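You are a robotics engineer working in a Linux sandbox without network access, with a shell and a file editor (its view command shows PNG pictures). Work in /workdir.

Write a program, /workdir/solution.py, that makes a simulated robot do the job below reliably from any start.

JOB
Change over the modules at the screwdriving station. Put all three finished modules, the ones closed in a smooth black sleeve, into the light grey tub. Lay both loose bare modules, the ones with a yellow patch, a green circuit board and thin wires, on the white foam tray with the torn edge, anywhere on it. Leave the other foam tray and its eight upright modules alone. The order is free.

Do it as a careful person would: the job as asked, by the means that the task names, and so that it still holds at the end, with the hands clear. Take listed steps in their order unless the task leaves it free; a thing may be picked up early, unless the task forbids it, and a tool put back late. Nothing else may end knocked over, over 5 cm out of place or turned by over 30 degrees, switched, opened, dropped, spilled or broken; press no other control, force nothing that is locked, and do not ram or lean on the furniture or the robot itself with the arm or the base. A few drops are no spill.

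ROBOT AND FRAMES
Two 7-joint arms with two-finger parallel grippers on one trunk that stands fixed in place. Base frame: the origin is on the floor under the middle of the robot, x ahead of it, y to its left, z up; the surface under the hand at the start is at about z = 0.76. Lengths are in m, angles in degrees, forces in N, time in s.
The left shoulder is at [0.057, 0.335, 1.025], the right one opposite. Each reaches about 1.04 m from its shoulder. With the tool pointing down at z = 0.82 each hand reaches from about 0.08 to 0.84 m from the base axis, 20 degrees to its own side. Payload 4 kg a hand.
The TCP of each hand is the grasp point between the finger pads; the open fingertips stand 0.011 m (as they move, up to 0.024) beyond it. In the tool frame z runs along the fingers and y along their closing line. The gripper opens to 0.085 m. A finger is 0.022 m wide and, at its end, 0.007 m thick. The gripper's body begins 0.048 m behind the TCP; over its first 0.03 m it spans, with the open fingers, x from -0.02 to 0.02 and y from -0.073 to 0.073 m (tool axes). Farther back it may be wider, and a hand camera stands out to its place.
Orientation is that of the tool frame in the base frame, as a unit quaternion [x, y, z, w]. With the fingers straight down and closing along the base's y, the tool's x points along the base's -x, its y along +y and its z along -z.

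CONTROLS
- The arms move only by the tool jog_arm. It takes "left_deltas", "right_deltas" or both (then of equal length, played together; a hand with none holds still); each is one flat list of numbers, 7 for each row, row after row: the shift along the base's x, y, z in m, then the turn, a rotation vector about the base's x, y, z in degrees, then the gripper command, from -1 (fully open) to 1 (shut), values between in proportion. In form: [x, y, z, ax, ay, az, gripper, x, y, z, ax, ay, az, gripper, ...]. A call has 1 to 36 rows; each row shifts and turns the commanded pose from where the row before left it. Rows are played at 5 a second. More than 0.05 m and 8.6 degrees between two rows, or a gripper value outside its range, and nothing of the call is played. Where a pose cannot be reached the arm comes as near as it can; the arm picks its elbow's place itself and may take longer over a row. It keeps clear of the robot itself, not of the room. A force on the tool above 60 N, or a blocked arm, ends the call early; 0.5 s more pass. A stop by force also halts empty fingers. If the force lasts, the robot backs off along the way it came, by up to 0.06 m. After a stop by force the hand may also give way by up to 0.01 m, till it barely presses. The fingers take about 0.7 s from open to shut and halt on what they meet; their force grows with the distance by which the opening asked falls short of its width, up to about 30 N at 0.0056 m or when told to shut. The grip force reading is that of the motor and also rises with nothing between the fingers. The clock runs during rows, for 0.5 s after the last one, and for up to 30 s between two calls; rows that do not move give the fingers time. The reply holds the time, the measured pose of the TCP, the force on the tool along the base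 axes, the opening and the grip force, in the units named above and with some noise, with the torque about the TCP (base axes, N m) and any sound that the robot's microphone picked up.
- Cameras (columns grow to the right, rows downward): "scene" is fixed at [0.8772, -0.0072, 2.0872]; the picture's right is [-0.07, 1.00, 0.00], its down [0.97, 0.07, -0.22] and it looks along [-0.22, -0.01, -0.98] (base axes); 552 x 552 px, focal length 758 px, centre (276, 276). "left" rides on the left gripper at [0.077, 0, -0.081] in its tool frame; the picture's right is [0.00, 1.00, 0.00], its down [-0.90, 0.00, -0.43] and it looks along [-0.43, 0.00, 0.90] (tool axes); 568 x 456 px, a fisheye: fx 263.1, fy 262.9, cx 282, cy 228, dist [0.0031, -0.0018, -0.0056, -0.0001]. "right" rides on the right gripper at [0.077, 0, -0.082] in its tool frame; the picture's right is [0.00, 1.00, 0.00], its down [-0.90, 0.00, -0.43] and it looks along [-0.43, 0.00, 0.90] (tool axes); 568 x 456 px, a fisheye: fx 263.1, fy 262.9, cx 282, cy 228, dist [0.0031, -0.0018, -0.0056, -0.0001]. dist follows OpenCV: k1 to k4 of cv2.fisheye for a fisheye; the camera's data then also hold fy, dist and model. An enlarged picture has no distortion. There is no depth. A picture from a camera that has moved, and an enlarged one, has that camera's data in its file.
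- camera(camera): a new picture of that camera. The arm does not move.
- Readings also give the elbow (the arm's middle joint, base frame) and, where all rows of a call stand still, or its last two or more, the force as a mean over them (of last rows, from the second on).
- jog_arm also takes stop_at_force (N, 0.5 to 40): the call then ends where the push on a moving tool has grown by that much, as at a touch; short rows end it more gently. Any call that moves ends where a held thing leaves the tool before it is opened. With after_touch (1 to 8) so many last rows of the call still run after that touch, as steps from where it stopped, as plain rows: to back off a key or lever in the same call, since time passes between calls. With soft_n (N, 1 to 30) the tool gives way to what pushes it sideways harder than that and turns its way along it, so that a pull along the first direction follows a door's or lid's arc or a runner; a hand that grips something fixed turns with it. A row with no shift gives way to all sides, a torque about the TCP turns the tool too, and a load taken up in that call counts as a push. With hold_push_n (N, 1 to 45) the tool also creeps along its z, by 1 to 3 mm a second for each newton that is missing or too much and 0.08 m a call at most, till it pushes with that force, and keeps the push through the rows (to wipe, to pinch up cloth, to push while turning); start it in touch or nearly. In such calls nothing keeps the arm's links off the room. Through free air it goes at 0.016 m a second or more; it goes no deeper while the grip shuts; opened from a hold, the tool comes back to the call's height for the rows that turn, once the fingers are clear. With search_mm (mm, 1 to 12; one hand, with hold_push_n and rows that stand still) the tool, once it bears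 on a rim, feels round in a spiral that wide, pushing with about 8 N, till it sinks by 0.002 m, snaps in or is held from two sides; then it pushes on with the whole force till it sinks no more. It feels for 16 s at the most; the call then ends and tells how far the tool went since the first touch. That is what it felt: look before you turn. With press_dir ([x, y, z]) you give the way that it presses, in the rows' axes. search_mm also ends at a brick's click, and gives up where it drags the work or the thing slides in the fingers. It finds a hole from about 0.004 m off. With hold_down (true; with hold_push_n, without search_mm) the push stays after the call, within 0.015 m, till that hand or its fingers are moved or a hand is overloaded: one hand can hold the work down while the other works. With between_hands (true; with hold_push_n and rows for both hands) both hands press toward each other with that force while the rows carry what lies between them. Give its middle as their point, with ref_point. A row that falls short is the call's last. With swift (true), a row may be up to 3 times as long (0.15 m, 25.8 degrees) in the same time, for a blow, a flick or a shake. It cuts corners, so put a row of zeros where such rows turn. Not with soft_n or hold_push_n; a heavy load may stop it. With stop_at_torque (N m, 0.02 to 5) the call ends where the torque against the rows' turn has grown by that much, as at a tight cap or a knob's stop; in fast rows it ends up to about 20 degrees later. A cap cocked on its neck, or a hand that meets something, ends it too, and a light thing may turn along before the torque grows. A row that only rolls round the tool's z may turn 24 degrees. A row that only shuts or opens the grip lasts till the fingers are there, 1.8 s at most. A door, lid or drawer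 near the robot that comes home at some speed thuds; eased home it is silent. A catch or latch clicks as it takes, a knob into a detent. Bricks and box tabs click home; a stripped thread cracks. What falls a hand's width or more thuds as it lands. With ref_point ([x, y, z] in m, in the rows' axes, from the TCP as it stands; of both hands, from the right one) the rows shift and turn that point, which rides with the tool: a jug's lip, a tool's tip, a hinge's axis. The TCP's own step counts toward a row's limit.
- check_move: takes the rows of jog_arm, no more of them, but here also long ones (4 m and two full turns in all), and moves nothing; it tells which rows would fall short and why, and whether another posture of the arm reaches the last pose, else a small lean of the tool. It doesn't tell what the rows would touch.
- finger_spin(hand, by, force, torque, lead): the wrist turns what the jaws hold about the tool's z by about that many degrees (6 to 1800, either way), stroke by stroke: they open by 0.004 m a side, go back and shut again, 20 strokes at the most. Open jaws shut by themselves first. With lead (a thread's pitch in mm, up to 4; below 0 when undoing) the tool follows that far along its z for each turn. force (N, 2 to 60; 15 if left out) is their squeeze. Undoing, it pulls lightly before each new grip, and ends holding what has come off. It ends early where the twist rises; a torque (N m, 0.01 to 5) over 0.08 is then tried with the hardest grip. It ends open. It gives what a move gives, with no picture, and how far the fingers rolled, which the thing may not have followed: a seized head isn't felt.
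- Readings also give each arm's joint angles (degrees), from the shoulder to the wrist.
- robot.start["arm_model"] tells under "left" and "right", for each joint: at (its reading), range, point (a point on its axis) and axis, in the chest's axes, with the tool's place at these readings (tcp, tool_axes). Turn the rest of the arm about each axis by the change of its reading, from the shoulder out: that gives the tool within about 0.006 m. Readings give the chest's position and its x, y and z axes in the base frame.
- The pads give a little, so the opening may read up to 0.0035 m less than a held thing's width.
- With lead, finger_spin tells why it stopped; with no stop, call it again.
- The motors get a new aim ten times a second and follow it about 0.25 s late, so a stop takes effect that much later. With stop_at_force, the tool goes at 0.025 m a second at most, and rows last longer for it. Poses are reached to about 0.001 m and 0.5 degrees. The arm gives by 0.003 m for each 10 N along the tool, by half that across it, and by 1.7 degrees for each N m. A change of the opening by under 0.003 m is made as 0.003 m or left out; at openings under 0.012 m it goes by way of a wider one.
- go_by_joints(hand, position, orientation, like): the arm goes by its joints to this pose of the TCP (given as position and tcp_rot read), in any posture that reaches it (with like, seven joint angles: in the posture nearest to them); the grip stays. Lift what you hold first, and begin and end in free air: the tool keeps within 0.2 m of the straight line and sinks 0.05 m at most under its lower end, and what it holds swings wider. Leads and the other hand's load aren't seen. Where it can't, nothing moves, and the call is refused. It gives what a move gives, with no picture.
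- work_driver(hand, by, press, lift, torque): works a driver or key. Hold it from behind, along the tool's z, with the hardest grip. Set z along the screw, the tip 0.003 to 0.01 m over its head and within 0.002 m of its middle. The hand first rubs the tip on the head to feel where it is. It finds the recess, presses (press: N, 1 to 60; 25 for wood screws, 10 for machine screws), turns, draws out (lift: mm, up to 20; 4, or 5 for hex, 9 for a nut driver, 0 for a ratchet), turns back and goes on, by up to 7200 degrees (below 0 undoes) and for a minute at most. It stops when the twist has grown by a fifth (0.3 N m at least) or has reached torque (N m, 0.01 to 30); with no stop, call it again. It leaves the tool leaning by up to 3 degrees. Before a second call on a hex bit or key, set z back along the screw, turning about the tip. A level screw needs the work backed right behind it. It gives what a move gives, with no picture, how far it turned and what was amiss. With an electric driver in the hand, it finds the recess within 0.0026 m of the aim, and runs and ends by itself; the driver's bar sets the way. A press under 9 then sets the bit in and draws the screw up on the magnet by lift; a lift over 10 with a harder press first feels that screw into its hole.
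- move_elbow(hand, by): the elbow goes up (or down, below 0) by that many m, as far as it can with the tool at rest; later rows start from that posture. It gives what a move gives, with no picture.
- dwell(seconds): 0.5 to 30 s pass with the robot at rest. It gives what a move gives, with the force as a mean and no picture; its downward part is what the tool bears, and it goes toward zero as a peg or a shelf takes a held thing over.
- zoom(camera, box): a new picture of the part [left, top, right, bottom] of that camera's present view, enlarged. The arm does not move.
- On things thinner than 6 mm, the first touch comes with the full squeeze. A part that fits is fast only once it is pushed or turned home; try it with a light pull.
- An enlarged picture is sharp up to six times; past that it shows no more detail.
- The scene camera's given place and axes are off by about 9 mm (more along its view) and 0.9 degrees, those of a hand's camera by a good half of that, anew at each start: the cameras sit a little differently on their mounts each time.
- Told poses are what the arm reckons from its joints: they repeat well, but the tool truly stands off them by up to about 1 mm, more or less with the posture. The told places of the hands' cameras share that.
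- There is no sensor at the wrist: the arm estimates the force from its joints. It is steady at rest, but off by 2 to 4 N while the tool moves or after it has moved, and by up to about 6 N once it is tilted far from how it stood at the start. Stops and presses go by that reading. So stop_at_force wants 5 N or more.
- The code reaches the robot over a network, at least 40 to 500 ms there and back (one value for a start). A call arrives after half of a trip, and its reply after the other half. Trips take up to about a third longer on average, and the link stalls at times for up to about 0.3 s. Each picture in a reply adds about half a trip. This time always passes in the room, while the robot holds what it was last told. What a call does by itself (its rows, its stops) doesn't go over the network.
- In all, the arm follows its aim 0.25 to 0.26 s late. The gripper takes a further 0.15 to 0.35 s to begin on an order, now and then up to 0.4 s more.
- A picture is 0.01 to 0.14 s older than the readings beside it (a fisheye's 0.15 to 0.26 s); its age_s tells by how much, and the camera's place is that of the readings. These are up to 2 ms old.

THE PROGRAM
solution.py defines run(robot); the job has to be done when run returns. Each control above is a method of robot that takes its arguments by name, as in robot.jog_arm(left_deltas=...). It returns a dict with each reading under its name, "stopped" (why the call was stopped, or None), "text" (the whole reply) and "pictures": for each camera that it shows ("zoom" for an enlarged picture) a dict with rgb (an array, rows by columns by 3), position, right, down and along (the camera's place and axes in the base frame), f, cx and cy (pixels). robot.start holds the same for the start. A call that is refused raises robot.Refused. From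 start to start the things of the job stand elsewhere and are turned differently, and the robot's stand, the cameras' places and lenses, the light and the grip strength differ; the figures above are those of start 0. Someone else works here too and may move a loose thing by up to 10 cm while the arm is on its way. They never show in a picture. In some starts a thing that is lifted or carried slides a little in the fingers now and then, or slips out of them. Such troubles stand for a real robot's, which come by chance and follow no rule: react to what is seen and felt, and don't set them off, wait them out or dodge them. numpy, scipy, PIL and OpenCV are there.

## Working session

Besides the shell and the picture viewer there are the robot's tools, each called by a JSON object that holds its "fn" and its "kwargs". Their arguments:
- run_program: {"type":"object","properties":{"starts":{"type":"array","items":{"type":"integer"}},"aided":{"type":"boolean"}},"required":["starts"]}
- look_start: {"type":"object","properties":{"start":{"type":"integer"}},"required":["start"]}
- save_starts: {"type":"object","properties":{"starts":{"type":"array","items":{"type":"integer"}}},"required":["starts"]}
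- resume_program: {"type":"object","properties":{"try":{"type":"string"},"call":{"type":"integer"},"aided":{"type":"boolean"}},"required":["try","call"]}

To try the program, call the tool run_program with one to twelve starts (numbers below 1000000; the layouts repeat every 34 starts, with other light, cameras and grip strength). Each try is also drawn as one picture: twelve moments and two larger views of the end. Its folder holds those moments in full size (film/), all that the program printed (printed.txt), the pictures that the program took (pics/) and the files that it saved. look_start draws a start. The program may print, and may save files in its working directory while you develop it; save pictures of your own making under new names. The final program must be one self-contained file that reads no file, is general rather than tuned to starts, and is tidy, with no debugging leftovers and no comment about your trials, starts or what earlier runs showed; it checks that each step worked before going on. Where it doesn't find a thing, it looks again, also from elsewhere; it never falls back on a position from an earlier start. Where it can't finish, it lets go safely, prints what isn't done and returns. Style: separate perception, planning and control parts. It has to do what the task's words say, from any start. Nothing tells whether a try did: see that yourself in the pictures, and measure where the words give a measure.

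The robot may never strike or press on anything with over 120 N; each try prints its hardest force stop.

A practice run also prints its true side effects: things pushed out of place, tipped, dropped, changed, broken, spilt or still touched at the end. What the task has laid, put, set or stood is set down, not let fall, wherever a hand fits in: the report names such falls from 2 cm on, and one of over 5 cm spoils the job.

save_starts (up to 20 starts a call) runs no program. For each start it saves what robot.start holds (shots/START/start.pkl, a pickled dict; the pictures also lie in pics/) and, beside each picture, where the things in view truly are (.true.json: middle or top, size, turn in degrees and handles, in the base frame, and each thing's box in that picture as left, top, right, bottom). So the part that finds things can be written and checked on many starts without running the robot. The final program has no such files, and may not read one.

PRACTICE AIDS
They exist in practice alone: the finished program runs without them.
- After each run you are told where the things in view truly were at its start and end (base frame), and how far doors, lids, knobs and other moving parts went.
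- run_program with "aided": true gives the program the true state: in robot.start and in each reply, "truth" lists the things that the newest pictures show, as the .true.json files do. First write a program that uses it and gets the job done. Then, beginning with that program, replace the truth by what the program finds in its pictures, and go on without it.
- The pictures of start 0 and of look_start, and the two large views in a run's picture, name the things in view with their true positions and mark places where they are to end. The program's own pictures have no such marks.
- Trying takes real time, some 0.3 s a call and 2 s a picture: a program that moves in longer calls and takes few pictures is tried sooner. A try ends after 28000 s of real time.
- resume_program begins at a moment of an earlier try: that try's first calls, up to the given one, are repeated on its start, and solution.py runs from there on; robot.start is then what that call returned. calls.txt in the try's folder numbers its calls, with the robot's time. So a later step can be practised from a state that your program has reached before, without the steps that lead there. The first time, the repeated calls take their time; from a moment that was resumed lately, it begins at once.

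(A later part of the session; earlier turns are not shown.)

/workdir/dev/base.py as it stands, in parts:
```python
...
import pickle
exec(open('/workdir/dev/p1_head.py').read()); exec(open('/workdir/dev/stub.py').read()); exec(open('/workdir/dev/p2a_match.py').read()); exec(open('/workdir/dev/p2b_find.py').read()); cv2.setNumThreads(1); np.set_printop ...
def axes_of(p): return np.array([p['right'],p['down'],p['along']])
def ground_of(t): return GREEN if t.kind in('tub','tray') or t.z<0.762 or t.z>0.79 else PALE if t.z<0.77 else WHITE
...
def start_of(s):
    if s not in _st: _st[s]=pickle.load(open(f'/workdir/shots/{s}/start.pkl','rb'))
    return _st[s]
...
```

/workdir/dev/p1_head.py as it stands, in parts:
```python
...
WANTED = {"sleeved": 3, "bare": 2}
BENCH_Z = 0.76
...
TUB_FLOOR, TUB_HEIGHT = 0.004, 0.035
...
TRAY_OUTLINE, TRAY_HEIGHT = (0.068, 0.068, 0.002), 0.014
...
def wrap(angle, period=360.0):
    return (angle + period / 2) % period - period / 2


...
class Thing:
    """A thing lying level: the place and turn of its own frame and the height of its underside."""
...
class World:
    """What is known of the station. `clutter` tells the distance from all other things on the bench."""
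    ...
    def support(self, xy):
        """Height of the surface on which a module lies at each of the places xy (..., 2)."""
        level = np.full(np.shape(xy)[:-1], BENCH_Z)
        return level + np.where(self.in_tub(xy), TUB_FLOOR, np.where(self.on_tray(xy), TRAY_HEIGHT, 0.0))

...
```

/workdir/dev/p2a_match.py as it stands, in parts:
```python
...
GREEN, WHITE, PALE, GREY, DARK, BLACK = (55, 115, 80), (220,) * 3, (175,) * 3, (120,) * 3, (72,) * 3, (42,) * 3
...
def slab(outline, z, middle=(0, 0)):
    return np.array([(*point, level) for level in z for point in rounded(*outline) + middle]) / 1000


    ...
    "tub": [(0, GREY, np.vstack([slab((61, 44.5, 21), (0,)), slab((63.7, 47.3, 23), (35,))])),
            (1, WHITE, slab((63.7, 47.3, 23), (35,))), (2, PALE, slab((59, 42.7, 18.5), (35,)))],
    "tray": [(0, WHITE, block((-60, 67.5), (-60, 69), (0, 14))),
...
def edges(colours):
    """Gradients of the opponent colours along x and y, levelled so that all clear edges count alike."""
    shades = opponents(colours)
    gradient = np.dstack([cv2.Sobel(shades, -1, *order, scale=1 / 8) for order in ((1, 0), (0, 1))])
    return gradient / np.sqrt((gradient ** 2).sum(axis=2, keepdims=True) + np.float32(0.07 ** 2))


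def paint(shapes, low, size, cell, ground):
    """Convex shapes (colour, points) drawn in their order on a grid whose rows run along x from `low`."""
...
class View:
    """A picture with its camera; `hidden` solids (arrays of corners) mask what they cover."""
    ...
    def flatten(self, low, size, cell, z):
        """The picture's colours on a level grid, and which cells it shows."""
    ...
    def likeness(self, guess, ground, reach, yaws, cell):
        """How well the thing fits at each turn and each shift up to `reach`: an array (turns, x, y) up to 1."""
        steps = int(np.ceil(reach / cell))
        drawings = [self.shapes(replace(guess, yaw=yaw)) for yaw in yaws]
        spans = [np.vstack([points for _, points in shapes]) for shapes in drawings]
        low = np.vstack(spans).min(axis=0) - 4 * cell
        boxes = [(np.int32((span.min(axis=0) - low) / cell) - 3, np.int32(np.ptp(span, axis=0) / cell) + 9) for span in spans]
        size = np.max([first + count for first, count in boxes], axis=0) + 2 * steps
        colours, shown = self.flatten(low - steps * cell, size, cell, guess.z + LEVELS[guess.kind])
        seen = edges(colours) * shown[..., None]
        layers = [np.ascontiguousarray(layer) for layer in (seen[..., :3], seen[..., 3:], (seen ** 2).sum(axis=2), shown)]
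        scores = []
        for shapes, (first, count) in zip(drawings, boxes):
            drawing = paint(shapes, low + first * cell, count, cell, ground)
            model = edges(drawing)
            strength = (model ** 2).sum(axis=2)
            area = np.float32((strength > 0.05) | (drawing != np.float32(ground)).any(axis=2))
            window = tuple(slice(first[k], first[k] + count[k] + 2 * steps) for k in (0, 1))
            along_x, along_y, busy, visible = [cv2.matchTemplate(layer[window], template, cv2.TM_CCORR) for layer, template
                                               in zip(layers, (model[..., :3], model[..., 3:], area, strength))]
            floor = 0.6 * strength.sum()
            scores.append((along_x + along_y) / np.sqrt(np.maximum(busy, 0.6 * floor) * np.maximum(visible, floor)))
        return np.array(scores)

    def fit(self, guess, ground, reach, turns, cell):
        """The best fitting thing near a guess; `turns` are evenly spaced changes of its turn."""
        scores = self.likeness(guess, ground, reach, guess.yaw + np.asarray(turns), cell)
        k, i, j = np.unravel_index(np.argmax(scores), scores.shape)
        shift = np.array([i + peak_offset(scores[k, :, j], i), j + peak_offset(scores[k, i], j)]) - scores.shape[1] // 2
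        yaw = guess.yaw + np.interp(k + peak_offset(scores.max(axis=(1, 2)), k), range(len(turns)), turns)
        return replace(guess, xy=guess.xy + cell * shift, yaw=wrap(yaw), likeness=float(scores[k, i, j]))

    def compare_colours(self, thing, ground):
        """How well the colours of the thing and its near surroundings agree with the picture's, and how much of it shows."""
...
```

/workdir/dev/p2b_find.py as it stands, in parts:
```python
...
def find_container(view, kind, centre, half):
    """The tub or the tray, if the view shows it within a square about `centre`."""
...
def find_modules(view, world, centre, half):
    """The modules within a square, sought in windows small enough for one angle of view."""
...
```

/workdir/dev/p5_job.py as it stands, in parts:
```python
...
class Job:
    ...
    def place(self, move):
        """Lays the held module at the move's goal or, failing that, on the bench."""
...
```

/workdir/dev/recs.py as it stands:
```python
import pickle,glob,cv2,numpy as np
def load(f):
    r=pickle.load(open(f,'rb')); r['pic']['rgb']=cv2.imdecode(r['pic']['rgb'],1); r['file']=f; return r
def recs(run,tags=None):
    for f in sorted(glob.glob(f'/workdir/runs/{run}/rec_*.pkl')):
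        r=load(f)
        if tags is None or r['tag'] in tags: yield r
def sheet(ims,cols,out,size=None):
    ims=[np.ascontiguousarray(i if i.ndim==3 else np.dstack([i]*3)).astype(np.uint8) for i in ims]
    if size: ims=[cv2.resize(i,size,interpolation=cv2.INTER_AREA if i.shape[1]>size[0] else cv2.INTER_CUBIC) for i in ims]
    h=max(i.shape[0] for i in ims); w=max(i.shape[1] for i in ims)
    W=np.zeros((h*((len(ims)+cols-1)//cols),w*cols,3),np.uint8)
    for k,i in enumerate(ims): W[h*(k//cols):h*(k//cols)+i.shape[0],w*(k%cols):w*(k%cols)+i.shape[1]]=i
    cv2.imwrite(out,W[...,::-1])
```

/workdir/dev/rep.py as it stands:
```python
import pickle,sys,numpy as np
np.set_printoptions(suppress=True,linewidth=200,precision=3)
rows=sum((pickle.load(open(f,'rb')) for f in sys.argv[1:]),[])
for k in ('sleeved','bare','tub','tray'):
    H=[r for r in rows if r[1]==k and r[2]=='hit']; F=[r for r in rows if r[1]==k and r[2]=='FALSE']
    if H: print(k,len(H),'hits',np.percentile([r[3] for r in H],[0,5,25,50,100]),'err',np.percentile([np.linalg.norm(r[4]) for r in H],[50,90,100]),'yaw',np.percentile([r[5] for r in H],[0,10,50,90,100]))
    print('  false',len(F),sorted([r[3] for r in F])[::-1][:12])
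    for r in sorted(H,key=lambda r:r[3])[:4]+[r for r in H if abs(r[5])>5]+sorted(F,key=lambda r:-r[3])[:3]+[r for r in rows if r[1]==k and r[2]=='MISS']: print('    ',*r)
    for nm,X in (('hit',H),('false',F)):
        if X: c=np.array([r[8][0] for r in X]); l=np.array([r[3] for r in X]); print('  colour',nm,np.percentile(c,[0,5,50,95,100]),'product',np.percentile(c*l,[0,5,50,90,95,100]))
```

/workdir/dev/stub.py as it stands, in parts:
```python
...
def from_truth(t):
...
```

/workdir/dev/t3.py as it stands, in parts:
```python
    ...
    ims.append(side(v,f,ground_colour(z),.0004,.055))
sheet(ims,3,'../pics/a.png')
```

```bash
cd /workdir/dev; python - <<'E'
s=open('p2a_match.py').read()
s=s.replace("area = np.float32((strength > 0.05) | (drawing != np.float32(ground)).any(axis=2))","area = np.float32(strength > 0.002)")
s=s.replace('''            drawing = paint(shapes, low + first * cell, count, cell, ground)
            model = edges(drawing)
''','''            model = edges(paint(shapes, low + first * cell, count, cell, ground))
''')
open('p2a_match.py','w').write(s)
E
cat > t4.py <<'E'
from base import *
import json
rows=[]
def note(name,v,F,T,shift):
    for f in F:
        t=min([t for t in T if t.kind==f.kind],key=lambda t:np.linalg.norm(t.xy+shift-f.xy),default=None)
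        ok=t is not None and np.linalg.norm(t.xy+shift-f.xy)<0.018
        rows.append((name,f.kind,'hit' if ok else 'FALSE',round(f.likeness,2),*((np.round((f.xy-shift-t.xy)*1000,1),round(wrap(f.yaw-t.yaw,180 if f.kind=='tub' else 360),1)) if ok else (f.xy.round(3),0)),round(f.z,3),0,np.array(v.compare_colours(f,ground_of(f)))))
def scene(name,p,T,tiles=()):
    v=View(p,p['position'],axes_of(p)); t0=time.time()
    w=World(*[find_container(v,k,np.array([.72,0]),0.36) for k in('tub','tray')]); t1=time.time()
    sh=[getattr(w,t.kind).xy-t.xy for t in T if t.kind in('tub','tray') and getattr(w,t.kind) is not None]; shift=np.mean(sh,0) if sh else 0
    note(name,v,[w.tub,w.tray],T,shift); A=[]
    if tiles:
        for q in tiles:
            u=View(q,q['position'],axes_of(q)); d=q['along']+q['right']*(276-q['cx'])/q['f']+q['down']*(276-q['cy'])/q['f']; c=(q['position']+d*(.77-q['position'][2])/d[2])[:2]
            F=[f for f in find_modules(u,w,c,0.16)]; note(name,u,F,T,shift); A+=F
    else:
        for c in product((.495,.825),(-.17,.17)):
            F=find_modules(v,w,np.array(c),0.17); note(name,v,F,T,shift); A+=F
    for t in T:
        if t.kind in WANTED and not any(f.kind==t.kind and np.linalg.norm(t.xy+shift-f.xy)<0.018 for f in A): rows.append((name,t.kind,'MISS',0,t.xy,0,round(t.z,3),0))
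    print(name,round(p['f']),np.round(shift*1000),round(t1-t0,1),round(time.time()-t1,1),flush=True)
for s in map(int,sys.argv[3:]):
    if sys.argv[2]=='shots':
        scene(f'shot{s}',start_of(s)['pictures']['scene'],from_truth(json.load(open(f'/workdir/shots/{s}/pics/000_scene.true.json'))))
    else:
        R=list(recs(f'006_start{s}',['scene','tile'])); n=0
        for i,r in enumerate(R):
            if r['tag']=='scene' and i+1<len(R) and R[i+1]['tag']=='tile' and n<4: n+=1; scene(r['file'][14:],r['pic'],from_truth(r['truth']),[q['pic'] for q in R[i+1:i+5]])
pickle.dump(rows,open(sys.argv[1],'wb'))
E
export OMP_NUM_THREADS=1; time (python t4.py a.pkl tiles 0 1 2 & python t4.py b.pkl tiles 3 10 11; wait); python rep.py a.pkl b.pkl
```

```text
006_start3/rec_002.pkl 557 [-5. -1.] 2.3 9.1
006_start0/rec_002.pkl 758 [ 8. -3.] 3.2 9.0
006_start0/rec_014.pkl 758 [ 8. -4.] 2.5 7.3
006_start3/rec_014.pkl 557 [-5. -1.] 2.7 11.3
006_start0/rec_024.pkl 758 [ 8. -4.] 2.4 7.2
006_start3/rec_024.pkl 557 [-4. -1.] 3.1 12.1
006_start0/rec_030.pkl 758 [ 8. -4.] 2.1 8.2
006_start10/rec_002.pkl 599 [-6.  4.] 2.6 7.8
006_start1/rec_002.pkl 557 [-6.  1.] 3.2 10.0
006_start10/rec_014.pkl 599 [-237.  119.] 1.8 5.0
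006_start10/rec_024.pkl 599 [-237.  120.] 1.8 4.8
006_start1/rec_014.pkl 557 [-6.  1.] 1.8 8.5
006_start10/rec_030.pkl 599 [-237.  120.] 1.8 4.8
006_start1/rec_024.pkl 557 [-6.  1.] 1.8 8.4
006_start11/rec_002.pkl 589 [-1. -8.] 1.8 6.3
006_start1/rec_034.pkl 557 [-6.  1.] 1.7 8.2
006_start11/rec_010.pkl 589 [-1. -8.] 1.7 6.3
006_start2/rec_002.pkl 586 [ 7. -1.] 1.8 7.3
006_start11/rec_020.pkl 589 [-1. -8.] 1.8 6.4
006_start11/rec_030.pkl 589 [-1. -8.] 1.7 6.3
006_start2/rec_010.pkl 586 [ 7. -1.] 1.7 7.2
006_start2/rec_020.pkl 586 [ 7. -1.] 1.7 7.5
006_start2/rec_030.pkl 586 [ 7. -0.] 1.7 7.7
sleeved 67 hits [0.52  0.53  0.725 0.78  0.88 ] err [1.78  3.702 4.366] yaw [ -4.6  -0.9   0.3   1.1 179.2]
  false 77 [0.76, 0.62, 0.62, 0.61, 0.61, 0.61, 0.61, 0.58, 0.58, 0.58, 0.58, 0.58]
     006_start2/rec_002.pkl sleeved hit 0.52 [-1.3 -1.6] 179.1 0.774 0 [0.672 0.357]
     006_start2/rec_010.pkl sleeved hit 0.52 [-1.3 -1.6] 179.2 0.774 0 [0.672 0.359]
     006_start1/rec_014.pkl sleeved hit 0.53 [-0.3 -4. ] -4.6 0.764 0 [0.636 0.487]
     006_start1/rec_024.pkl sleeved hit 0.53 [-0.4 -3.1] -3.6 0.764 0 [0.622 0.467]
     006_start2/rec_002.pkl sleeved hit 0.52 [-1.3 -1.6] 179.1 0.774 0 [0.672 0.357]
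     006_start2/rec_010.pkl sleeved hit 0.52 [-1.3 -1.6] 179.2 0.774 0 [0.672 0.359]
     006_start10/rec_014.pkl sleeved FALSE 0.76 [ 0.912 -0.124] 0 0.774 0 [0.641 1.   ]
     006_start10/rec_024.pkl sleeved FALSE 0.62 [0.845 0.064] 0 0.76 0 [0.504 1.   ]
     006_start10/rec_030.pkl sleeved FALSE 0.62 [0.845 0.064] 0 0.76 0 [0.504 1.   ]
     006_start3/rec_002.pkl sleeved MISS 0 [ 0.909 -0.167] 0 0.774 0
     006_start3/rec_002.pkl sleeved MISS 0 [ 0.642 -0.133] 0 0.76 0
     006_start3/rec_014.pkl sleeved MISS 0 [ 0.909 -0.167] 0 0.774 0
     006_start10/rec_014.pkl sleeved MISS 0 [0.852 0.06 ] 0 0.764 0
     006_start10/rec_014.pkl sleeved MISS 0 [ 0.917 -0.13 ] 0 0.774 0
     006_start10/rec_014.pkl sleeved MISS 0 [0.835 0.111] 0 0.764 0
     006_start10/rec_024.pkl sleeved MISS 0 [0.851 0.059] 0 0.764 0
     006_start10/rec_024.pkl sleeved MISS 0 [0.814 0.063] 0 0.764 0
     006_start10/rec_024.pkl sleeved MISS 0 [0.835 0.112] 0 0.764 0
     006_start10/rec_030.pkl sleeved MISS 0 [0.851 0.059] 0 0.764 0
     006_start10/rec_030.pkl sleeved MISS 0 [0.814 0.063] 0 0.764 0
     006_start10/rec_030.pkl sleeved MISS 0 [0.835 0.112] 0 0.764 0
  colour hit [0.171 0.517 0.73  0.87  0.874] product [0.098 0.305 0.571 0.726 0.74  0.75 ]
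  colour false [-0.064  0.14   0.333  0.555  0.641] product [-0.033  0.053  0.154  0.301  0.317  0.487]
bare 33 hits [0.54  0.576 0.62  0.63  0.74 ] err [2.419 3.479 5.517] yaw [-2.1  -1.74 -0.9   0.8   1.  ]
  false 21 [0.74, 0.66, 0.65, 0.65, 0.61, 0.61, 0.51, 0.44, 0.43, 0.43, 0.43, 0.43]
     006_start0/rec_024.pkl bare hit 0.54 [-1.2  2.1] -1.1 0.774 0 [0.579 0.939]
     006_start0/rec_030.pkl bare hit 0.54 [-1.2  2.1] -1.2 0.774 0 [0.577 0.939]
     006_start3/rec_002.pkl bare hit 0.6 [3.9 3.8] -1.8 0.76 0 [0.613 1.   ]
     006_start3/rec_014.pkl bare hit 0.6 [3.8 4. ] -1.8 0.76 0 [0.612 1.   ]
     006_start10/rec_014.pkl bare FALSE 0.74 [ 0.56 -0.02] 0 0.76 0 [0.824 0.821]
     006_start10/rec_030.pkl bare FALSE 0.66 [0.613 0.05 ] 0 0.76 0 [0.775 1.   ]
     006_start10/rec_014.pkl bare FALSE 0.65 [0.545 0.127] 0 0.76 0 [0.799 1.   ]
     006_start2/rec_002.pkl bare MISS 0 [0.615 0.05 ] 0 0.76 0
     006_start2/rec_010.pkl bare MISS 0 [0.615 0.05 ] 0 0.76 0
     006_start2/rec_020.pkl bare MISS 0 [0.615 0.05 ] 0 0.76 0
     006_start2/rec_030.pkl bare MISS 0 [ 0.807 -0.13 ] 0 0.774 0
     006_start3/rec_002.pkl bare MISS 0 [ 0.614 -0.018] 0 0.76 0
     006_start3/rec_014.pkl bare MISS 0 [ 0.614 -0.018] 0 0.76 0
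     006_start3/rec_024.pkl bare MISS 0 [ 0.614 -0.018] 0 0.76 0
     006_start10/rec_014.pkl bare MISS 0 [0.551 0.126] 0 0.76 0
     006_start10/rec_014.pkl bare MISS 0 [ 0.565 -0.021] 0 0.76 0
     006_start10/rec_024.pkl bare MISS 0 [0.551 0.126] 0 0.76 0
     006_start10/rec_024.pkl bare MISS 0 [ 0.845 -0.115] 0 0.774 0
     006_start10/rec_030.pkl bare MISS 0 [0.619 0.048] 0 0.76 0
     006_start10/rec_030.pkl bare MISS 0 [ 0.845 -0.115] 0 0.774 0
  colour hit [0.577 0.595 0.776 0.828 0.836] product [0.311 0.346 0.491 0.54  0.559 0.61 ]
  colour false [0.18  0.235 0.387 0.801 0.824] product [0.092 0.104 0.166 0.519 0.52  0.61 ]
tub 20 hits [0.66 0.67 0.72 0.77 0.81] err [0.721 2.912 2.983] yaw [-1.4  -0.57  0.05  0.6   0.6 ]
  false 3 [0.33, 0.32, 0.32]
     006_start3/rec_024.pkl tub hit 0.66 [2.8 0.8] -0.5 0.76 0 [0.393 1.   ]
     006_start3/rec_002.pkl tub hit 0.67 [2.8 0.8] -1.2 0.76 0 [0.655 1.   ]
     006_start3/rec_014.pkl tub hit 0.67 [2.9 0.7] -1.4 0.76 0 [0.47 1.  ]
     006_start2/rec_002.pkl tub hit 0.72 [0.6 0.4] -0.5 0.76 0 [0.585 1.   ]
     006_start10/rec_030.pkl tub FALSE 0.33 [0.365 0.32 ] 0 0.76 0 [0.414 1.   ]
     006_start10/rec_014.pkl tub FALSE 0.32 [0.365 0.32 ] 0 0.76 0 [0.413 1.   ]
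     006_start10/rec_024.pkl tub FALSE 0.32 [0.365 0.32 ] 0 0.76 0 [0.414 1.   ]
  colour hit [0.296 0.299 0.407 0.656 0.661] product [0.213 0.227 0.313 0.472 0.511 0.515]
  colour false [0.413 0.413 0.414 0.414 0.414] product [0.132 0.132 0.132 0.136 0.136 0.137]
tray 20 hits [0.6   0.619 0.63  0.655 0.75 ] err [0.721 2.912 2.983] yaw [-0.7  -0.7   0.15  0.4   1.2 ]
  false 3 [0.69, 0.69, 0.66]
     006_start0/rec_002.pkl tray hit 0.6 [-0.3 -0.4] 0.4 0.76 0 [0.421 0.991]
     006_start0/rec_014.pkl tray hit 0.62 [-0.4 -0. ] 0.4 0.76 0 [0.517 0.994]
     006_start11/rec_002.pkl tray hit 0.62 [0.5 0.7] 0.2 0.76 0 [0.47 1.  ]
     006_start2/rec_002.pkl tray hit 0.63 [-0.6 -0.4] 0.1 0.76 0 [0.367 1.   ]
     006_start10/rec_024.pkl tray FALSE 0.69 [ 0.859 -0.138] 0 0.76 0 [0.6 1. ]
     006_start10/rec_030.pkl tray FALSE 0.69 [ 0.859 -0.138] 0 0.76 0 [0.599 1.   ]
     006_start10/rec_014.pkl tray FALSE 0.66 [ 0.859 -0.138] 0 0.76 0 [0.51 1.  ]
  colour hit [0.366 0.367 0.514 0.689 0.69 ] product [0.231 0.231 0.334 0.451 0.516 0.518]
  colour false [0.51  0.519 0.599 0.6   0.6  ] product [0.336 0.344 0.413 0.414 0.414 0.414]
real	2m4.325s
user	3m45.472s
sys	0m2.101s
```

```bash
cd /workdir/dev; cat > t5.py <<'E'
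from base import *
r=load('/workdir/runs/006_start10/rec_014.pkl'); p=r['pic']; v=View(p,p['position'],axes_of(p))
sc=v.likeness(Thing('tub',np.array([.72,0]),0),GREEN,.36,np.arange(0,180,7.5),.003).max(0)
c,s=v.flatten(np.array([.36,-.36]),(241,241),.003,.795); e=np.sqrt((edges(c)**2).sum(2))
t=[t for t in from_truth(r['truth']) if t.kind=='tub'][0]; print(sc.max(),v.fit(t,GREEN,.012,[-4,0,4],.003).likeness)
sheet([p['rgb'],c,e*255,np.clip(sc*400,0,255)],4,'../pics/a.png',(420,420))
E
python t5.py
```

```text
0.6080044 0.5899641513824463
```

View /workdir/pics/a.png

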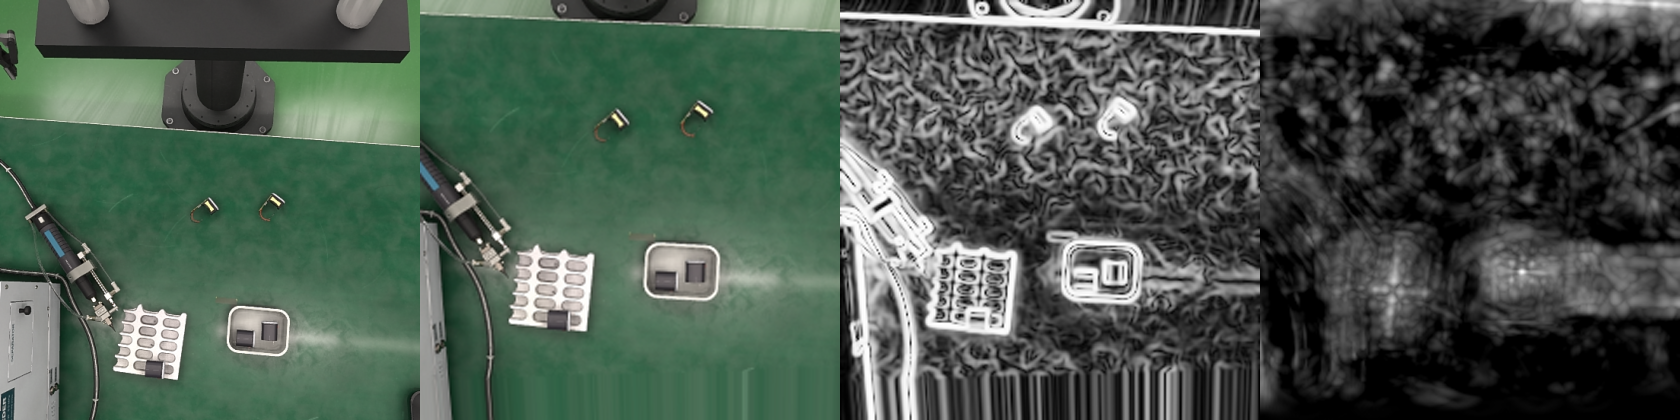

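```bash
cd /workdir/dev; python - <<'E'
s=open('p2a_match.py').read()
s=s.replace('''            floor = 0.6 * strength.sum()
            scores.append((along_x + along_y) / np.sqrt(np.maximum(busy, 0.6 * floor) * np.maximum(visible, floor)))
''','''            visible = np.maximum(visible, 0.7 * strength.sum())
            scores.append((along_x + along_y) / np.sqrt(np.maximum(busy, visible) * visible))
''')
s=s.replace("(2, PALE, slab((59, 42.7, 18.5), (35,)))","(2, (150,) * 3, slab((59, 42.7, 18.5), (35,)))")
open('p2a_match.py','w').write(s)
E
cat > p2b_find.py <<'E'


MIN_LIKENESS = {"sleeved": 0.3, "bare": 0.3, "tub": 0.3, "tray": 0.3}


def ground_colour(z):
    return GREEN if z < BENCH_Z + TUB_FLOOR / 2 else PALE if z < BENCH_Z + TRAY_HEIGHT / 2 else WHITE


def rough_matches(view, kind, world, centre, half):
    """Rough places and turns of what looks like the kind within a square, on each surface that is there."""
    cell, step = (0.0016, 10) if kind in WANTED else (0.003, 7.5)
    yaws = np.arange(0, 180 if kind == "tub" else 360, step)
    steps = np.arange(-np.ceil(half / cell), np.ceil(half / cell) + 1) * cell
    grid = centre + np.dstack(np.meshgrid(steps, steps, indexing="ij"))
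    supports = world.support(grid)
    for z in np.unique(supports):
        scores = view.likeness(Thing(kind, centre, 0.0, z), ground_colour(z), half, yaws, cell)
        best = scores.max(axis=0) * (supports == z)
        for i, j in np.argwhere((best == cv2.dilate(best, np.ones((15, 15)))) & (best > 0.4)):
            yield Thing(kind, grid[i, j], yaws[scores[:, i, j].argmax()], z, best[i, j])


def settle(view, rough):
    """A thing's exact place. Sleeved modules and the tray are nearly square, so their four turns are compared."""
    ground = ground_colour(rough.z)
    cell, step = (0.0007, 2) if rough.kind in WANTED else (0.0011, 1)
    near = view.fit(rough, ground, 7 * cell, step * np.arange(-4, 5, 2), 1.7 * cell)
    fits = [view.fit(replace(near, yaw=near.yaw + quarter), ground, 7 * cell, (-step, 0, step), cell)
            for quarter in ((0, 90, 180, 270) if rough.kind in ("sleeved", "tray") else (0,))]
    return max(fits, key=lambda thing: thing.likeness)


def distinct(things, spacing):
    """The things by falling likeness, without those that lie too near a likelier one."""
    kept = []
    for thing in sorted(things, key=lambda thing: -thing.likeness):
        if all(np.linalg.norm(thing.xy - other.xy) > spacing for other in kept):
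            kept.append(thing)
    return kept


def find_container(view, kind, centre, half):
    found = [settle(view, rough) for rough in distinct(rough_matches(view, kind, World(), centre, half), 0.05)[:2]]
    return max(found, key=lambda thing: thing.likeness, default=None)


def find_modules(view, world, centre, half):
    """The modules within a square, sought in windows small enough for one angle of view."""
    count = int(np.ceil(half / (0.3 * (view.position[2] - BENCH_Z))))
    offsets = (np.arange(count) * 2 + 1 - count) * half / count
    found = []
    for kind in WANTED:
        rough = [module for offset in product(offsets, offsets)
                 for module in rough_matches(view, kind, world, centre + offset, half / count)]
        found += [settle(view, module) for module in distinct(rough, 0.012)[:6]]
    return distinct([module for module in found if module.likeness > MIN_LIKENESS[module.kind]], 0.021)
E
python - <<'E'
s=open('/workdir/dev/rep.py').read()
s=s.replace("    H=[r","    rows=[r for r in rows if r[2]=='MISS' or r[1] in('tub','tray') or r[8][1]>0.7]\n    H=[r")
open('/workdir/dev/rep.py','w').write(s)
E
export OMP_NUM_THREADS=1; time (python t4.py a.pkl tiles 0 1 2 3 10 11 >/dev/null & python t4.py b.pkl shots $(seq 0 19) | tr '\n' ';'; wait); python rep.py a.pkl | grep -v MISS; echo; python rep.py b.pkl
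```

```text
shot0 758 [ 8. -3.] 1.8 6.4;shot1 557 [-6.  1.] 1.7 7.7;shot2 586 [ 7. -1.] 1.8 7.0;shot3 557 [-4. -1.] 1.7 7.8;shot4 574 [ 4. 19.] 1.7 6.1;shot5 611 [18.  7.] 1.6 7.3;shot6 671 [  9. -13.] 1.6 6.9;shot7 551 [1. 4.] 1.6 6.6;shot8 445 [-11.  -7.] 1.7 6.4;shot9 650 [5. 5.] 1.8 6.2;shot10 599 [-6.  4.] 1.6 6.0;shot11 589 [-1. -8.] 1.6 6.9;shot12 568 [-6. 18.] 1.7 7.1;shot13 533 [ 0. -3.] 1.6 7.5;shot14 558 [  1. -10.] 1.6 7.9;shot15 566 [ 8. 15.] 2.2 7.0;shot16 588 [-12.   1.] 2.1 6.3;shot17 478 [  3. -26.] 1.7 6.6;shot18 548 [4. 7.] 1.6 7.6;shot19 564 [ 1. 10.] 1.9 6.9;sleeved 70 hits [0.47  0.499 0.71  0.75  0.87 ] err [ 1.812  3.774 15.483] yaw [-176.2    -0.83    0.3     1.      3.  ]
  false 79 [0.48, 0.48, 0.48, 0.45, 0.45, 0.45, 0.45, 0.44, 0.44, 0.43, 0.42, 0.42]
     006_start11/rec_030.pkl sleeved hit 0.47 [-1.6 -2.3] 0.8 0.764 0 [0.245 0.764]
     006_start1/rec_014.pkl sleeved hit 0.48 [ -1.5 -15. ] -175.7 0.764 0 [0.595 0.773]
     006_start1/rec_034.pkl sleeved hit 0.48 [ -1.4 -15. ] -175.2 0.764 0 [0.591 0.768]
     006_start3/rec_024.pkl sleeved hit 0.49 [2.5 1.9] 0.2 0.764 0 [0.384 0.981]
     006_start1/rec_014.pkl sleeved hit 0.48 [ -1.5 -15. ] -175.7 0.764 0 [0.595 0.773]
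     006_start1/rec_024.pkl sleeved hit 0.51 [ -1.6 -15.4] -176.2 0.764 0 [0.565 0.782]
     006_start1/rec_034.pkl sleeved hit 0.48 [ -1.4 -15. ] -175.2 0.764 0 [0.591 0.768]
     006_start3/rec_002.pkl sleeved FALSE 0.48 [ 0.793 -0.188] 0 0.774 0 [0.292 1.   ]
     006_start3/rec_014.pkl sleeved FALSE 0.48 [ 0.793 -0.188] 0 0.774 0 [0.297 1.   ]
     006_start3/rec_024.pkl sleeved FALSE 0.48 [ 0.793 -0.188] 0 0.774 0 [0.293 1.   ]
  colour hit [0.245 0.522 0.716 0.87  0.874] product [0.115 0.274 0.527 0.714 0.739 0.748]
  colour false [-0.065  0.103  0.279  0.49   0.509] product [-0.027  0.039  0.1    0.166  0.168  0.185]
bare 39 hits [0.52  0.574 0.62  0.65  0.74 ] err [2.707 3.485 5.517] yaw [-2.   -1.56 -0.3   0.48  0.9 ]
  false 14 [0.42, 0.37, 0.37, 0.36, 0.36, 0.35, 0.35, 0.34, 0.32, 0.31, 0.3, 0.3]
     006_start0/rec_024.pkl bare hit 0.52 [-1.1  2.2] -0.9 0.774 0 [0.573 0.97 ]
     006_start0/rec_030.pkl bare hit 0.52 [-1.1  2.2] -0.9 0.774 0 [0.573 0.97 ]
     006_start10/rec_024.pkl bare hit 0.58 [1.3 2.5] 0.2 0.774 0 [0.628 1.   ]
     006_start10/rec_030.pkl bare hit 0.58 [1.3 2.4] 0.2 0.774 0 [0.629 1.   ]
     006_start11/rec_020.pkl bare FALSE 0.42 [ 0.832 -0.1  ] 0 0.764 0 [0.176 0.854]
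     006_start10/rec_002.pkl bare FALSE 0.37 [ 0.789 -0.316] 0 0.76 0 [0.36  0.821]
     006_start10/rec_030.pkl bare FALSE 0.37 [ 0.789 -0.316] 0 0.76 0 [0.36  0.823]
  colour hit [0.573 0.601 0.777 0.825 0.836] product [0.298 0.351 0.511 0.541 0.565 0.61 ]
  colour false [0.176 0.219 0.36  0.451 0.457] product [0.074 0.081 0.128 0.137 0.141 0.146]
tub 23 hits [0.71  0.72  0.795 0.82  0.86 ] err [0.781 2.443 2.816] yaw [-1.2  -0.58  0.3   0.94  1.2 ]
  false 0 []
     006_start3/rec_002.pkl tub hit 0.71 [2.7 0.8] -1.2 0.76 0 [0.598 1.   ]
     006_start3/rec_014.pkl tub hit 0.72 [2.7 0.8] -1.2 0.76 0 [0.496 1.   ]
     006_start3/rec_024.pkl tub hit 0.72 [2.6 0.8] -0.4 0.76 0 [0.446 1.   ]
     006_start2/rec_002.pkl tub hit 0.77 [0.6 0.4] -0.5 0.76 0 [0.554 1.   ]
  colour hit [0.322 0.326 0.447 0.608 0.631] product [0.261 0.264 0.38  0.48  0.519 0.537]
tray 23 hits [0.62 0.62 0.64 0.67 0.76] err [0.781 2.443 2.816] yaw [-0.8  -0.56  0.2   1.1   1.2 ]
  false 0 []
     006_start0/rec_002.pkl tray hit 0.62 [-0.3 -0.4] 0.4 0.76 0 [0.422 0.991]
     006_start11/rec_002.pkl tray hit 0.62 [0.5 0.6] 0.2 0.76 0 [0.47 1.  ]
     006_start11/rec_010.pkl tray hit 0.62 [0.5 0.6] 0.2 0.76 0 [0.47 1.  ]
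     006_start0/rec_014.pkl tray hit 0.64 [-0.4 -0.1] 0.4 0.76 0 [0.518 0.994]
  colour hit [0.366 0.371 0.518 0.683 0.69 ] product [0.234 0.237 0.343 0.428 0.514 0.525]

sleeved 61 hits [0.53 0.62 0.73 0.77 0.84] err [2.335 3.89  5.964] yaw [-179.9   -1.2    0.3    1.2  180. ]
  false 64 [0.48, 0.46, 0.45, 0.45, 0.45, 0.44, 0.44, 0.44, 0.44, 0.44, 0.43, 0.42]
     shot17 sleeved hit 0.53 [-0.   1.1] -0.9 0.774 0 [0.553 1.   ]
     shot3 sleeved hit 0.57 [-1.8  0.2] -1.2 0.774 0 [0.584 1.   ]
     shot7 sleeved hit 0.58 [-1.1 -0.6] 179.8 0.774 0 [0.595 1.   ]
     shot5 sleeved hit 0.62 [ 0.4 -0.6] 0.4 0.774 0 [0.618 1.   ]
     shot2 sleeved hit 0.71 [-1.1 -2.2] -179.9 0.774 0 [0.705 1.   ]
     shot7 sleeved hit 0.67 [-0.4 -0.3] -179.7 0.774 0 [0.785 1.   ]
     shot7 sleeved hit 0.58 [-1.1 -0.6] 179.8 0.774 0 [0.595 1.   ]
     shot8 sleeved hit 0.76 [ 1.8 -1.2] -178.0 0.774 0 [0.789 1.   ]
     shot8 sleeved hit 0.73 [ 0.  -1.3] -179.6 0.774 0 [0.709 1.   ]
     shot16 sleeved hit 0.69 [ 0.3 -3.5] 179.9 0.774 0 [0.673 1.   ]
     shot18 sleeved hit 0.77 [-1.6 -2.6] -179.9 0.774 0 [0.833 1.   ]
     shot18 sleeved hit 0.75 [-1.2 -3.5] 180.0 0.774 0 [0.725 1.   ]
     shot10 sleeved FALSE 0.48 [ 0.806 -0.138] 0 0.774 0 [0.314 1.   ]
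     shot12 sleeved FALSE 0.46 [ 0.703 -0.199] 0 0.774 0 [0.262 1.   ]
     shot6 sleeved FALSE 0.45 [ 0.77  -0.177] 0 0.774 0 [0.313 1.   ]
  colour hit [0.553 0.618 0.791 0.882 0.898] product [0.293 0.383 0.601 0.718 0.731 0.745]
  colour false [0.064 0.084 0.303 0.529 0.568] product [0.021 0.028 0.117 0.183 0.201 0.218]
bare 42 hits [0.48 0.52 0.57 0.59 0.69] err [2.928 4.59  5.914] yaw [-3.7  -2.77 -1.3  -0.3   6.  ]
  false 1 [0.35]
     shot0 bare hit 0.48 [4.6 0.2] 6.0 0.76 0 [0.669 0.953]
     shot17 bare hit 0.5 [ 1.1 -0.6] 0.2 0.76 0 [0.479 1.   ]
     shot3 bare hit 0.52 [1.5 5. ] -2.8 0.76 0 [0.586 1.   ]
     shot13 bare hit 0.52 [2.  3.3] -0.3 0.76 0 [0.553 1.   ]
     shot0 bare hit 0.48 [4.6 0.2] 6.0 0.76 0 [0.669 0.953]
     shot9 bare FALSE 0.35 [ 0.922 -0.324] 0 0.76 0 [0.126 0.79 ]
  colour hit [0.454 0.482 0.701 0.767 0.788] product [0.239 0.252 0.426 0.472 0.488 0.522]
  colour false [0.126 0.126 0.126 0.126 0.126] product [0.044 0.044 0.044 0.044 0.044 0.044]
tub 20 hits [0.52  0.587 0.7   0.765 0.86 ] err [1.27  2.495 2.72 ] yaw [-1.2  -0.8  -0.15  0.52  0.9 ]
  false 0 []
     shot12 tub hit 0.52 [0.9 2.3] -0.8 0.76 0 [0.277 1.   ]
     shot5 tub hit 0.59 [0.8 2.6] -0.2 0.76 0 [0.555 1.   ]
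     shot14 tub hit 0.66 [0.1 1.9] -0.7 0.76 0 [0.354 1.   ]
     shot16 tub hit 0.66 [0.1 2.4] 0.0 0.76 0 [0.513 1.   ]
  colour hit [0.277 0.35  0.569 0.629 0.629] product [0.144 0.229 0.424 0.504 0.529 0.535]
tray 20 hits [0.58 0.58 0.61 0.62 0.69] err [1.27  2.495 2.72 ] yaw [-0.8  -0.61  0.    0.41  1.2 ]
  false 0 []
     shot12 tray hit 0.58 [-0.9 -2.3] -0.1 0.76 0 [0.276 1.   ]
     shot15 tray hit 0.58 [-1.7 -1.7] -0.8 0.76 0 [0.35 1.  ]
     shot5 tray hit 0.59 [-0.8 -2.6] 0.5 0.76 0 [0.304 1.   ]
     shot6 tray hit 0.6 [-1.  -1.6] 0.0 0.76 0 [0.4 1. ]
  colour hit [0.276 0.291 0.4   0.473 0.477] product [0.16  0.177 0.252 0.291 0.313 0.329]
real	3m10.929s
user	5m58.732s
sys	0m3.094s
```

```bash
cd /workdir/dev; export OMP_NUM_THREADS=1; time (python t2.py c.pkl 0 1 2 & python t2.py d.pkl 3 10 11; wait); python rep.py c.pkl d.pkl
```

```text
time 0.711663007736206 2.1019346714019775
time 0.6952571868896484 1.9342679977416992
sleeved 44 hits [0.5  0.53 0.71 0.77 0.88] err [0.984 3.325 4.904] yaw [-180.     -0.81    0.      0.6   180.  ]
  false 61 [0.82, 0.51, 0.5, 0.5, 0.49, 0.49, 0.48, 0.48, 0.48, 0.48, 0.47, 0.46]
     006_start11/rec_018.pkl sleeved hit 0.5 [-3.5 -3.2] 179.9 0.774 0.07 [0.517 1.   ]
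     006_start10/rec_012.pkl sleeved hit 0.52 [-1.4 -4.7] -179.5 0.774 0.07 [0.526 1.   ]
     006_start1/rec_012.pkl sleeved hit 0.53 [-0.5 -4.5] -180.0 0.774 0.08 [0.524 1.   ]
     006_start2/rec_018.pkl sleeved hit 0.53 [-1.1 -3.4] -180.0 0.774 0.08 [0.474 1.   ]
     006_start0/rec_012.pkl sleeved hit 0.55 [-1.5 -1.9] 180.0 0.774 0.08 [0.515 1.   ]
     006_start1/rec_012.pkl sleeved hit 0.53 [-0.5 -4.5] -180.0 0.774 0.08 [0.524 1.   ]
     006_start2/rec_018.pkl sleeved hit 0.53 [-1.1 -3.4] -180.0 0.774 0.08 [0.474 1.   ]
     006_start3/rec_012.pkl sleeved hit 0.57 [ 0.  -3.5] 180.0 0.774 0.08 [0.53 1.  ]
     006_start10/rec_012.pkl sleeved hit 0.52 [-1.4 -4.7] -179.5 0.774 0.07 [0.526 1.   ]
     006_start11/rec_018.pkl sleeved hit 0.5 [-3.5 -3.2] 179.9 0.774 0.07 [0.517 1.   ]
     006_start11/rec_009.pkl sleeved FALSE 0.82 [ 0.562 -0.158] 0 0.76 0.02 [0.871 1.   ]
     006_start2/rec_025.pkl sleeved FALSE 0.51 [ 0.804 -0.11 ] 0 0.774 0.04 [0.135 0.776]
     006_start3/rec_019.pkl sleeved FALSE 0.5 [ 0.876 -0.146] 0 0.774 0.04 [0.038 0.851]
     006_start11/rec_009.pkl sleeved MISS 0 [ 0.579 -0.118] 0 0.76 0.06
  colour hit [0.474 0.518 0.794 0.856 0.899] product [0.251 0.274 0.611 0.748 0.753 0.791]
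  colour false [-0.026  0.061  0.255  0.412  0.871] product [-0.008  0.024  0.089  0.163  0.199  0.714]
bare 18 hits [0.55  0.593 0.623 0.64  0.7  ] err [ 1.325  1.705 11.673] yaw [-2.2  -2.1  -1.35 -0.27  0.  ]
  false 0 []
     006_start3/rec_030.pkl bare hit 0.55 [ 0.8 -1.3] -0.8 0.774 0.05 [0.58  0.997]
     006_start0/rec_036.pkl bare hit 0.6 [-1.   0.9] 0.0 0.774 0.09 [0.702 1.   ]
     006_start11/rec_036.pkl bare hit 0.6 [-0.5  1.6] -0.3 0.774 0.07 [0.603 0.834]
     006_start2/rec_036.pkl bare hit 0.61 [ 0.2 -0.6] -0.2 0.774 0.09 [0.682 1.   ]
  colour hit [0.57  0.578 0.704 0.774 0.792] product [0.319 0.355 0.456 0.509 0.528 0.554]
tub 32 hits [0.57  0.681 0.72  0.815 0.93 ] err [1.077 1.736 2.385] yaw [-0.6  -0.19  0.    0.4   0.6 ]
  false 17 [0.45, 0.44, 0.42, 0.41, 0.4, 0.39, 0.39, 0.37, 0.36, 0.35, 0.34, 0.34]
     006_start0/rec_008.pkl tub hit 0.57 [-0.1  2.1] 0.0 0.76 0.12 [0.659 1.   ]
     006_start1/rec_009.pkl tub hit 0.67 [-0.2 -1.2] 0.3 0.76 0.16 [0.644 0.993]
     006_start2/rec_007.pkl tub hit 0.69 [-1.1 -0.6] 0.1 0.76 0.12 [0.688 1.   ]
     006_start1/rec_008.pkl tub hit 0.7 [1.  0.1] -0.0 0.76 0.12 [0.659 1.   ]
     006_start10/rec_023.pkl tub FALSE 0.45 [ 0.851 -0.125] 0 0.76 0.01 [0.481 0.859]
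     006_start11/rec_036.pkl tub FALSE 0.44 [ 0.842 -0.272] 0 0.76 0.03 [0.398 0.782]
     006_start3/rec_023.pkl tub FALSE 0.42 [ 0.866 -0.19 ] 0 0.76 0.02 [0.409 0.879]
  colour hit [0.527 0.548 0.66  0.748 0.756] product [0.376 0.415 0.501 0.652 0.665 0.678]
  colour false [0.264 0.278 0.345 0.472 0.481] product [0.074 0.086 0.114 0.18  0.194 0.217]
tray 29 hits [0.61  0.634 0.66  0.67  0.83 ] err [2.088 3.108 4.123] yaw [-0.6  -0.4   0.4   0.62  0.8 ]
  false 14 [0.57, 0.5, 0.4, 0.4, 0.4, 0.38, 0.37, 0.37, 0.37, 0.36, 0.36, 0.35]
     006_start0/rec_012.pkl tray hit 0.61 [-1.  -1.3] 0.5 0.76 0.03 [0.367 0.801]
     006_start0/rec_008.pkl tray hit 0.63 [-0.2 -0.2] 0.8 0.76 0.12 [0.469 1.   ]
     006_start0/rec_036.pkl tray hit 0.64 [-1.1 -0.5] 0.7 0.76 0.05 [0.569 1.   ]
     006_start3/rec_012.pkl tray hit 0.65 [-0.7 -2.3] 0.4 0.76 0.03 [0.418 0.83 ]
     006_start1/rec_009.pkl tray FALSE 0.57 [ 0.764 -0.221] 0 0.76 0.18 [0.388 0.87 ]
     006_start10/rec_009.pkl tray FALSE 0.5 [ 0.84 -0.14] 0 0.76 0.15 [0.333 1.   ]
     006_start2/rec_019.pkl tray FALSE 0.4 [0.739 0.137] 0 0.76 0.04 [0.427 0.698]
     006_start0/rec_019.pkl tray MISS 0 [ 0.869 -0.123] 0 0.76 0.05
     006_start1/rec_019.pkl tray MISS 0 [ 0.788 -0.223] 0 0.76 0.05
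     006_start2/rec_025.pkl tray MISS 0 [ 0.787 -0.1  ] 0 0.76 0.05
     006_start3/rec_019.pkl tray MISS 0 [ 0.857 -0.181] 0 0.76 0.05
     006_start10/rec_019.pkl tray MISS 0 [ 0.864 -0.142] 0 0.76 0.05
     006_start11/rec_025.pkl tray MISS 0 [ 0.839 -0.27 ] 0 0.76 0.05
  colour hit [0.367 0.435 0.496 0.755 0.78 ] product [0.224 0.281 0.337 0.576 0.589 0.648]
  colour false [0.333 0.369 0.453 0.509 0.524] product [0.142 0.145 0.17  0.207 0.214 0.221]
real	1m26.700s
user	2m50.542s
sys	0m1.448s
```

```bash
cd /workdir/dev; cat > t6.py <<'E'
from base import *
ims=[]
for s in (0,1,2,3,10,11):
    R=list(recs(f'006_start{s}',['scene','tile'])); i=max(i for i,r in enumerate(R[:-1]) if r['tag']=='scene' and R[i+1]['tag']=='tile')
    t=[t for t in from_truth(R[i]['truth']) if t.kind=='tub'][0]
    best=max((View(q['pic'],q['pic']['position'],axes_of(q['pic'])).flatten(t.xy-.08,(320,320),.0005,.776) for q in R[i+1:i+5]),key=lambda c:c[1].sum())
    ims.append(best[0][::-1,::-1])
for s in (12,5,17,3):
    import json
    p=start_of(s)['pictures']['scene']; t=[t for t in from_truth(json.load(open(f'/workdir/shots/{s}/pics/000_scene.true.json'))) if t.kind=='tub'][0]
    ims.append(View(p,p['position'],axes_of(p)).flatten(t.xy-(.16,.26),(320,320),.0011,.776)[0][::-1,::-1])
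sheet(ims,5,'../pics/a.png')
E
python t6.py
```

```text
(no output)
```

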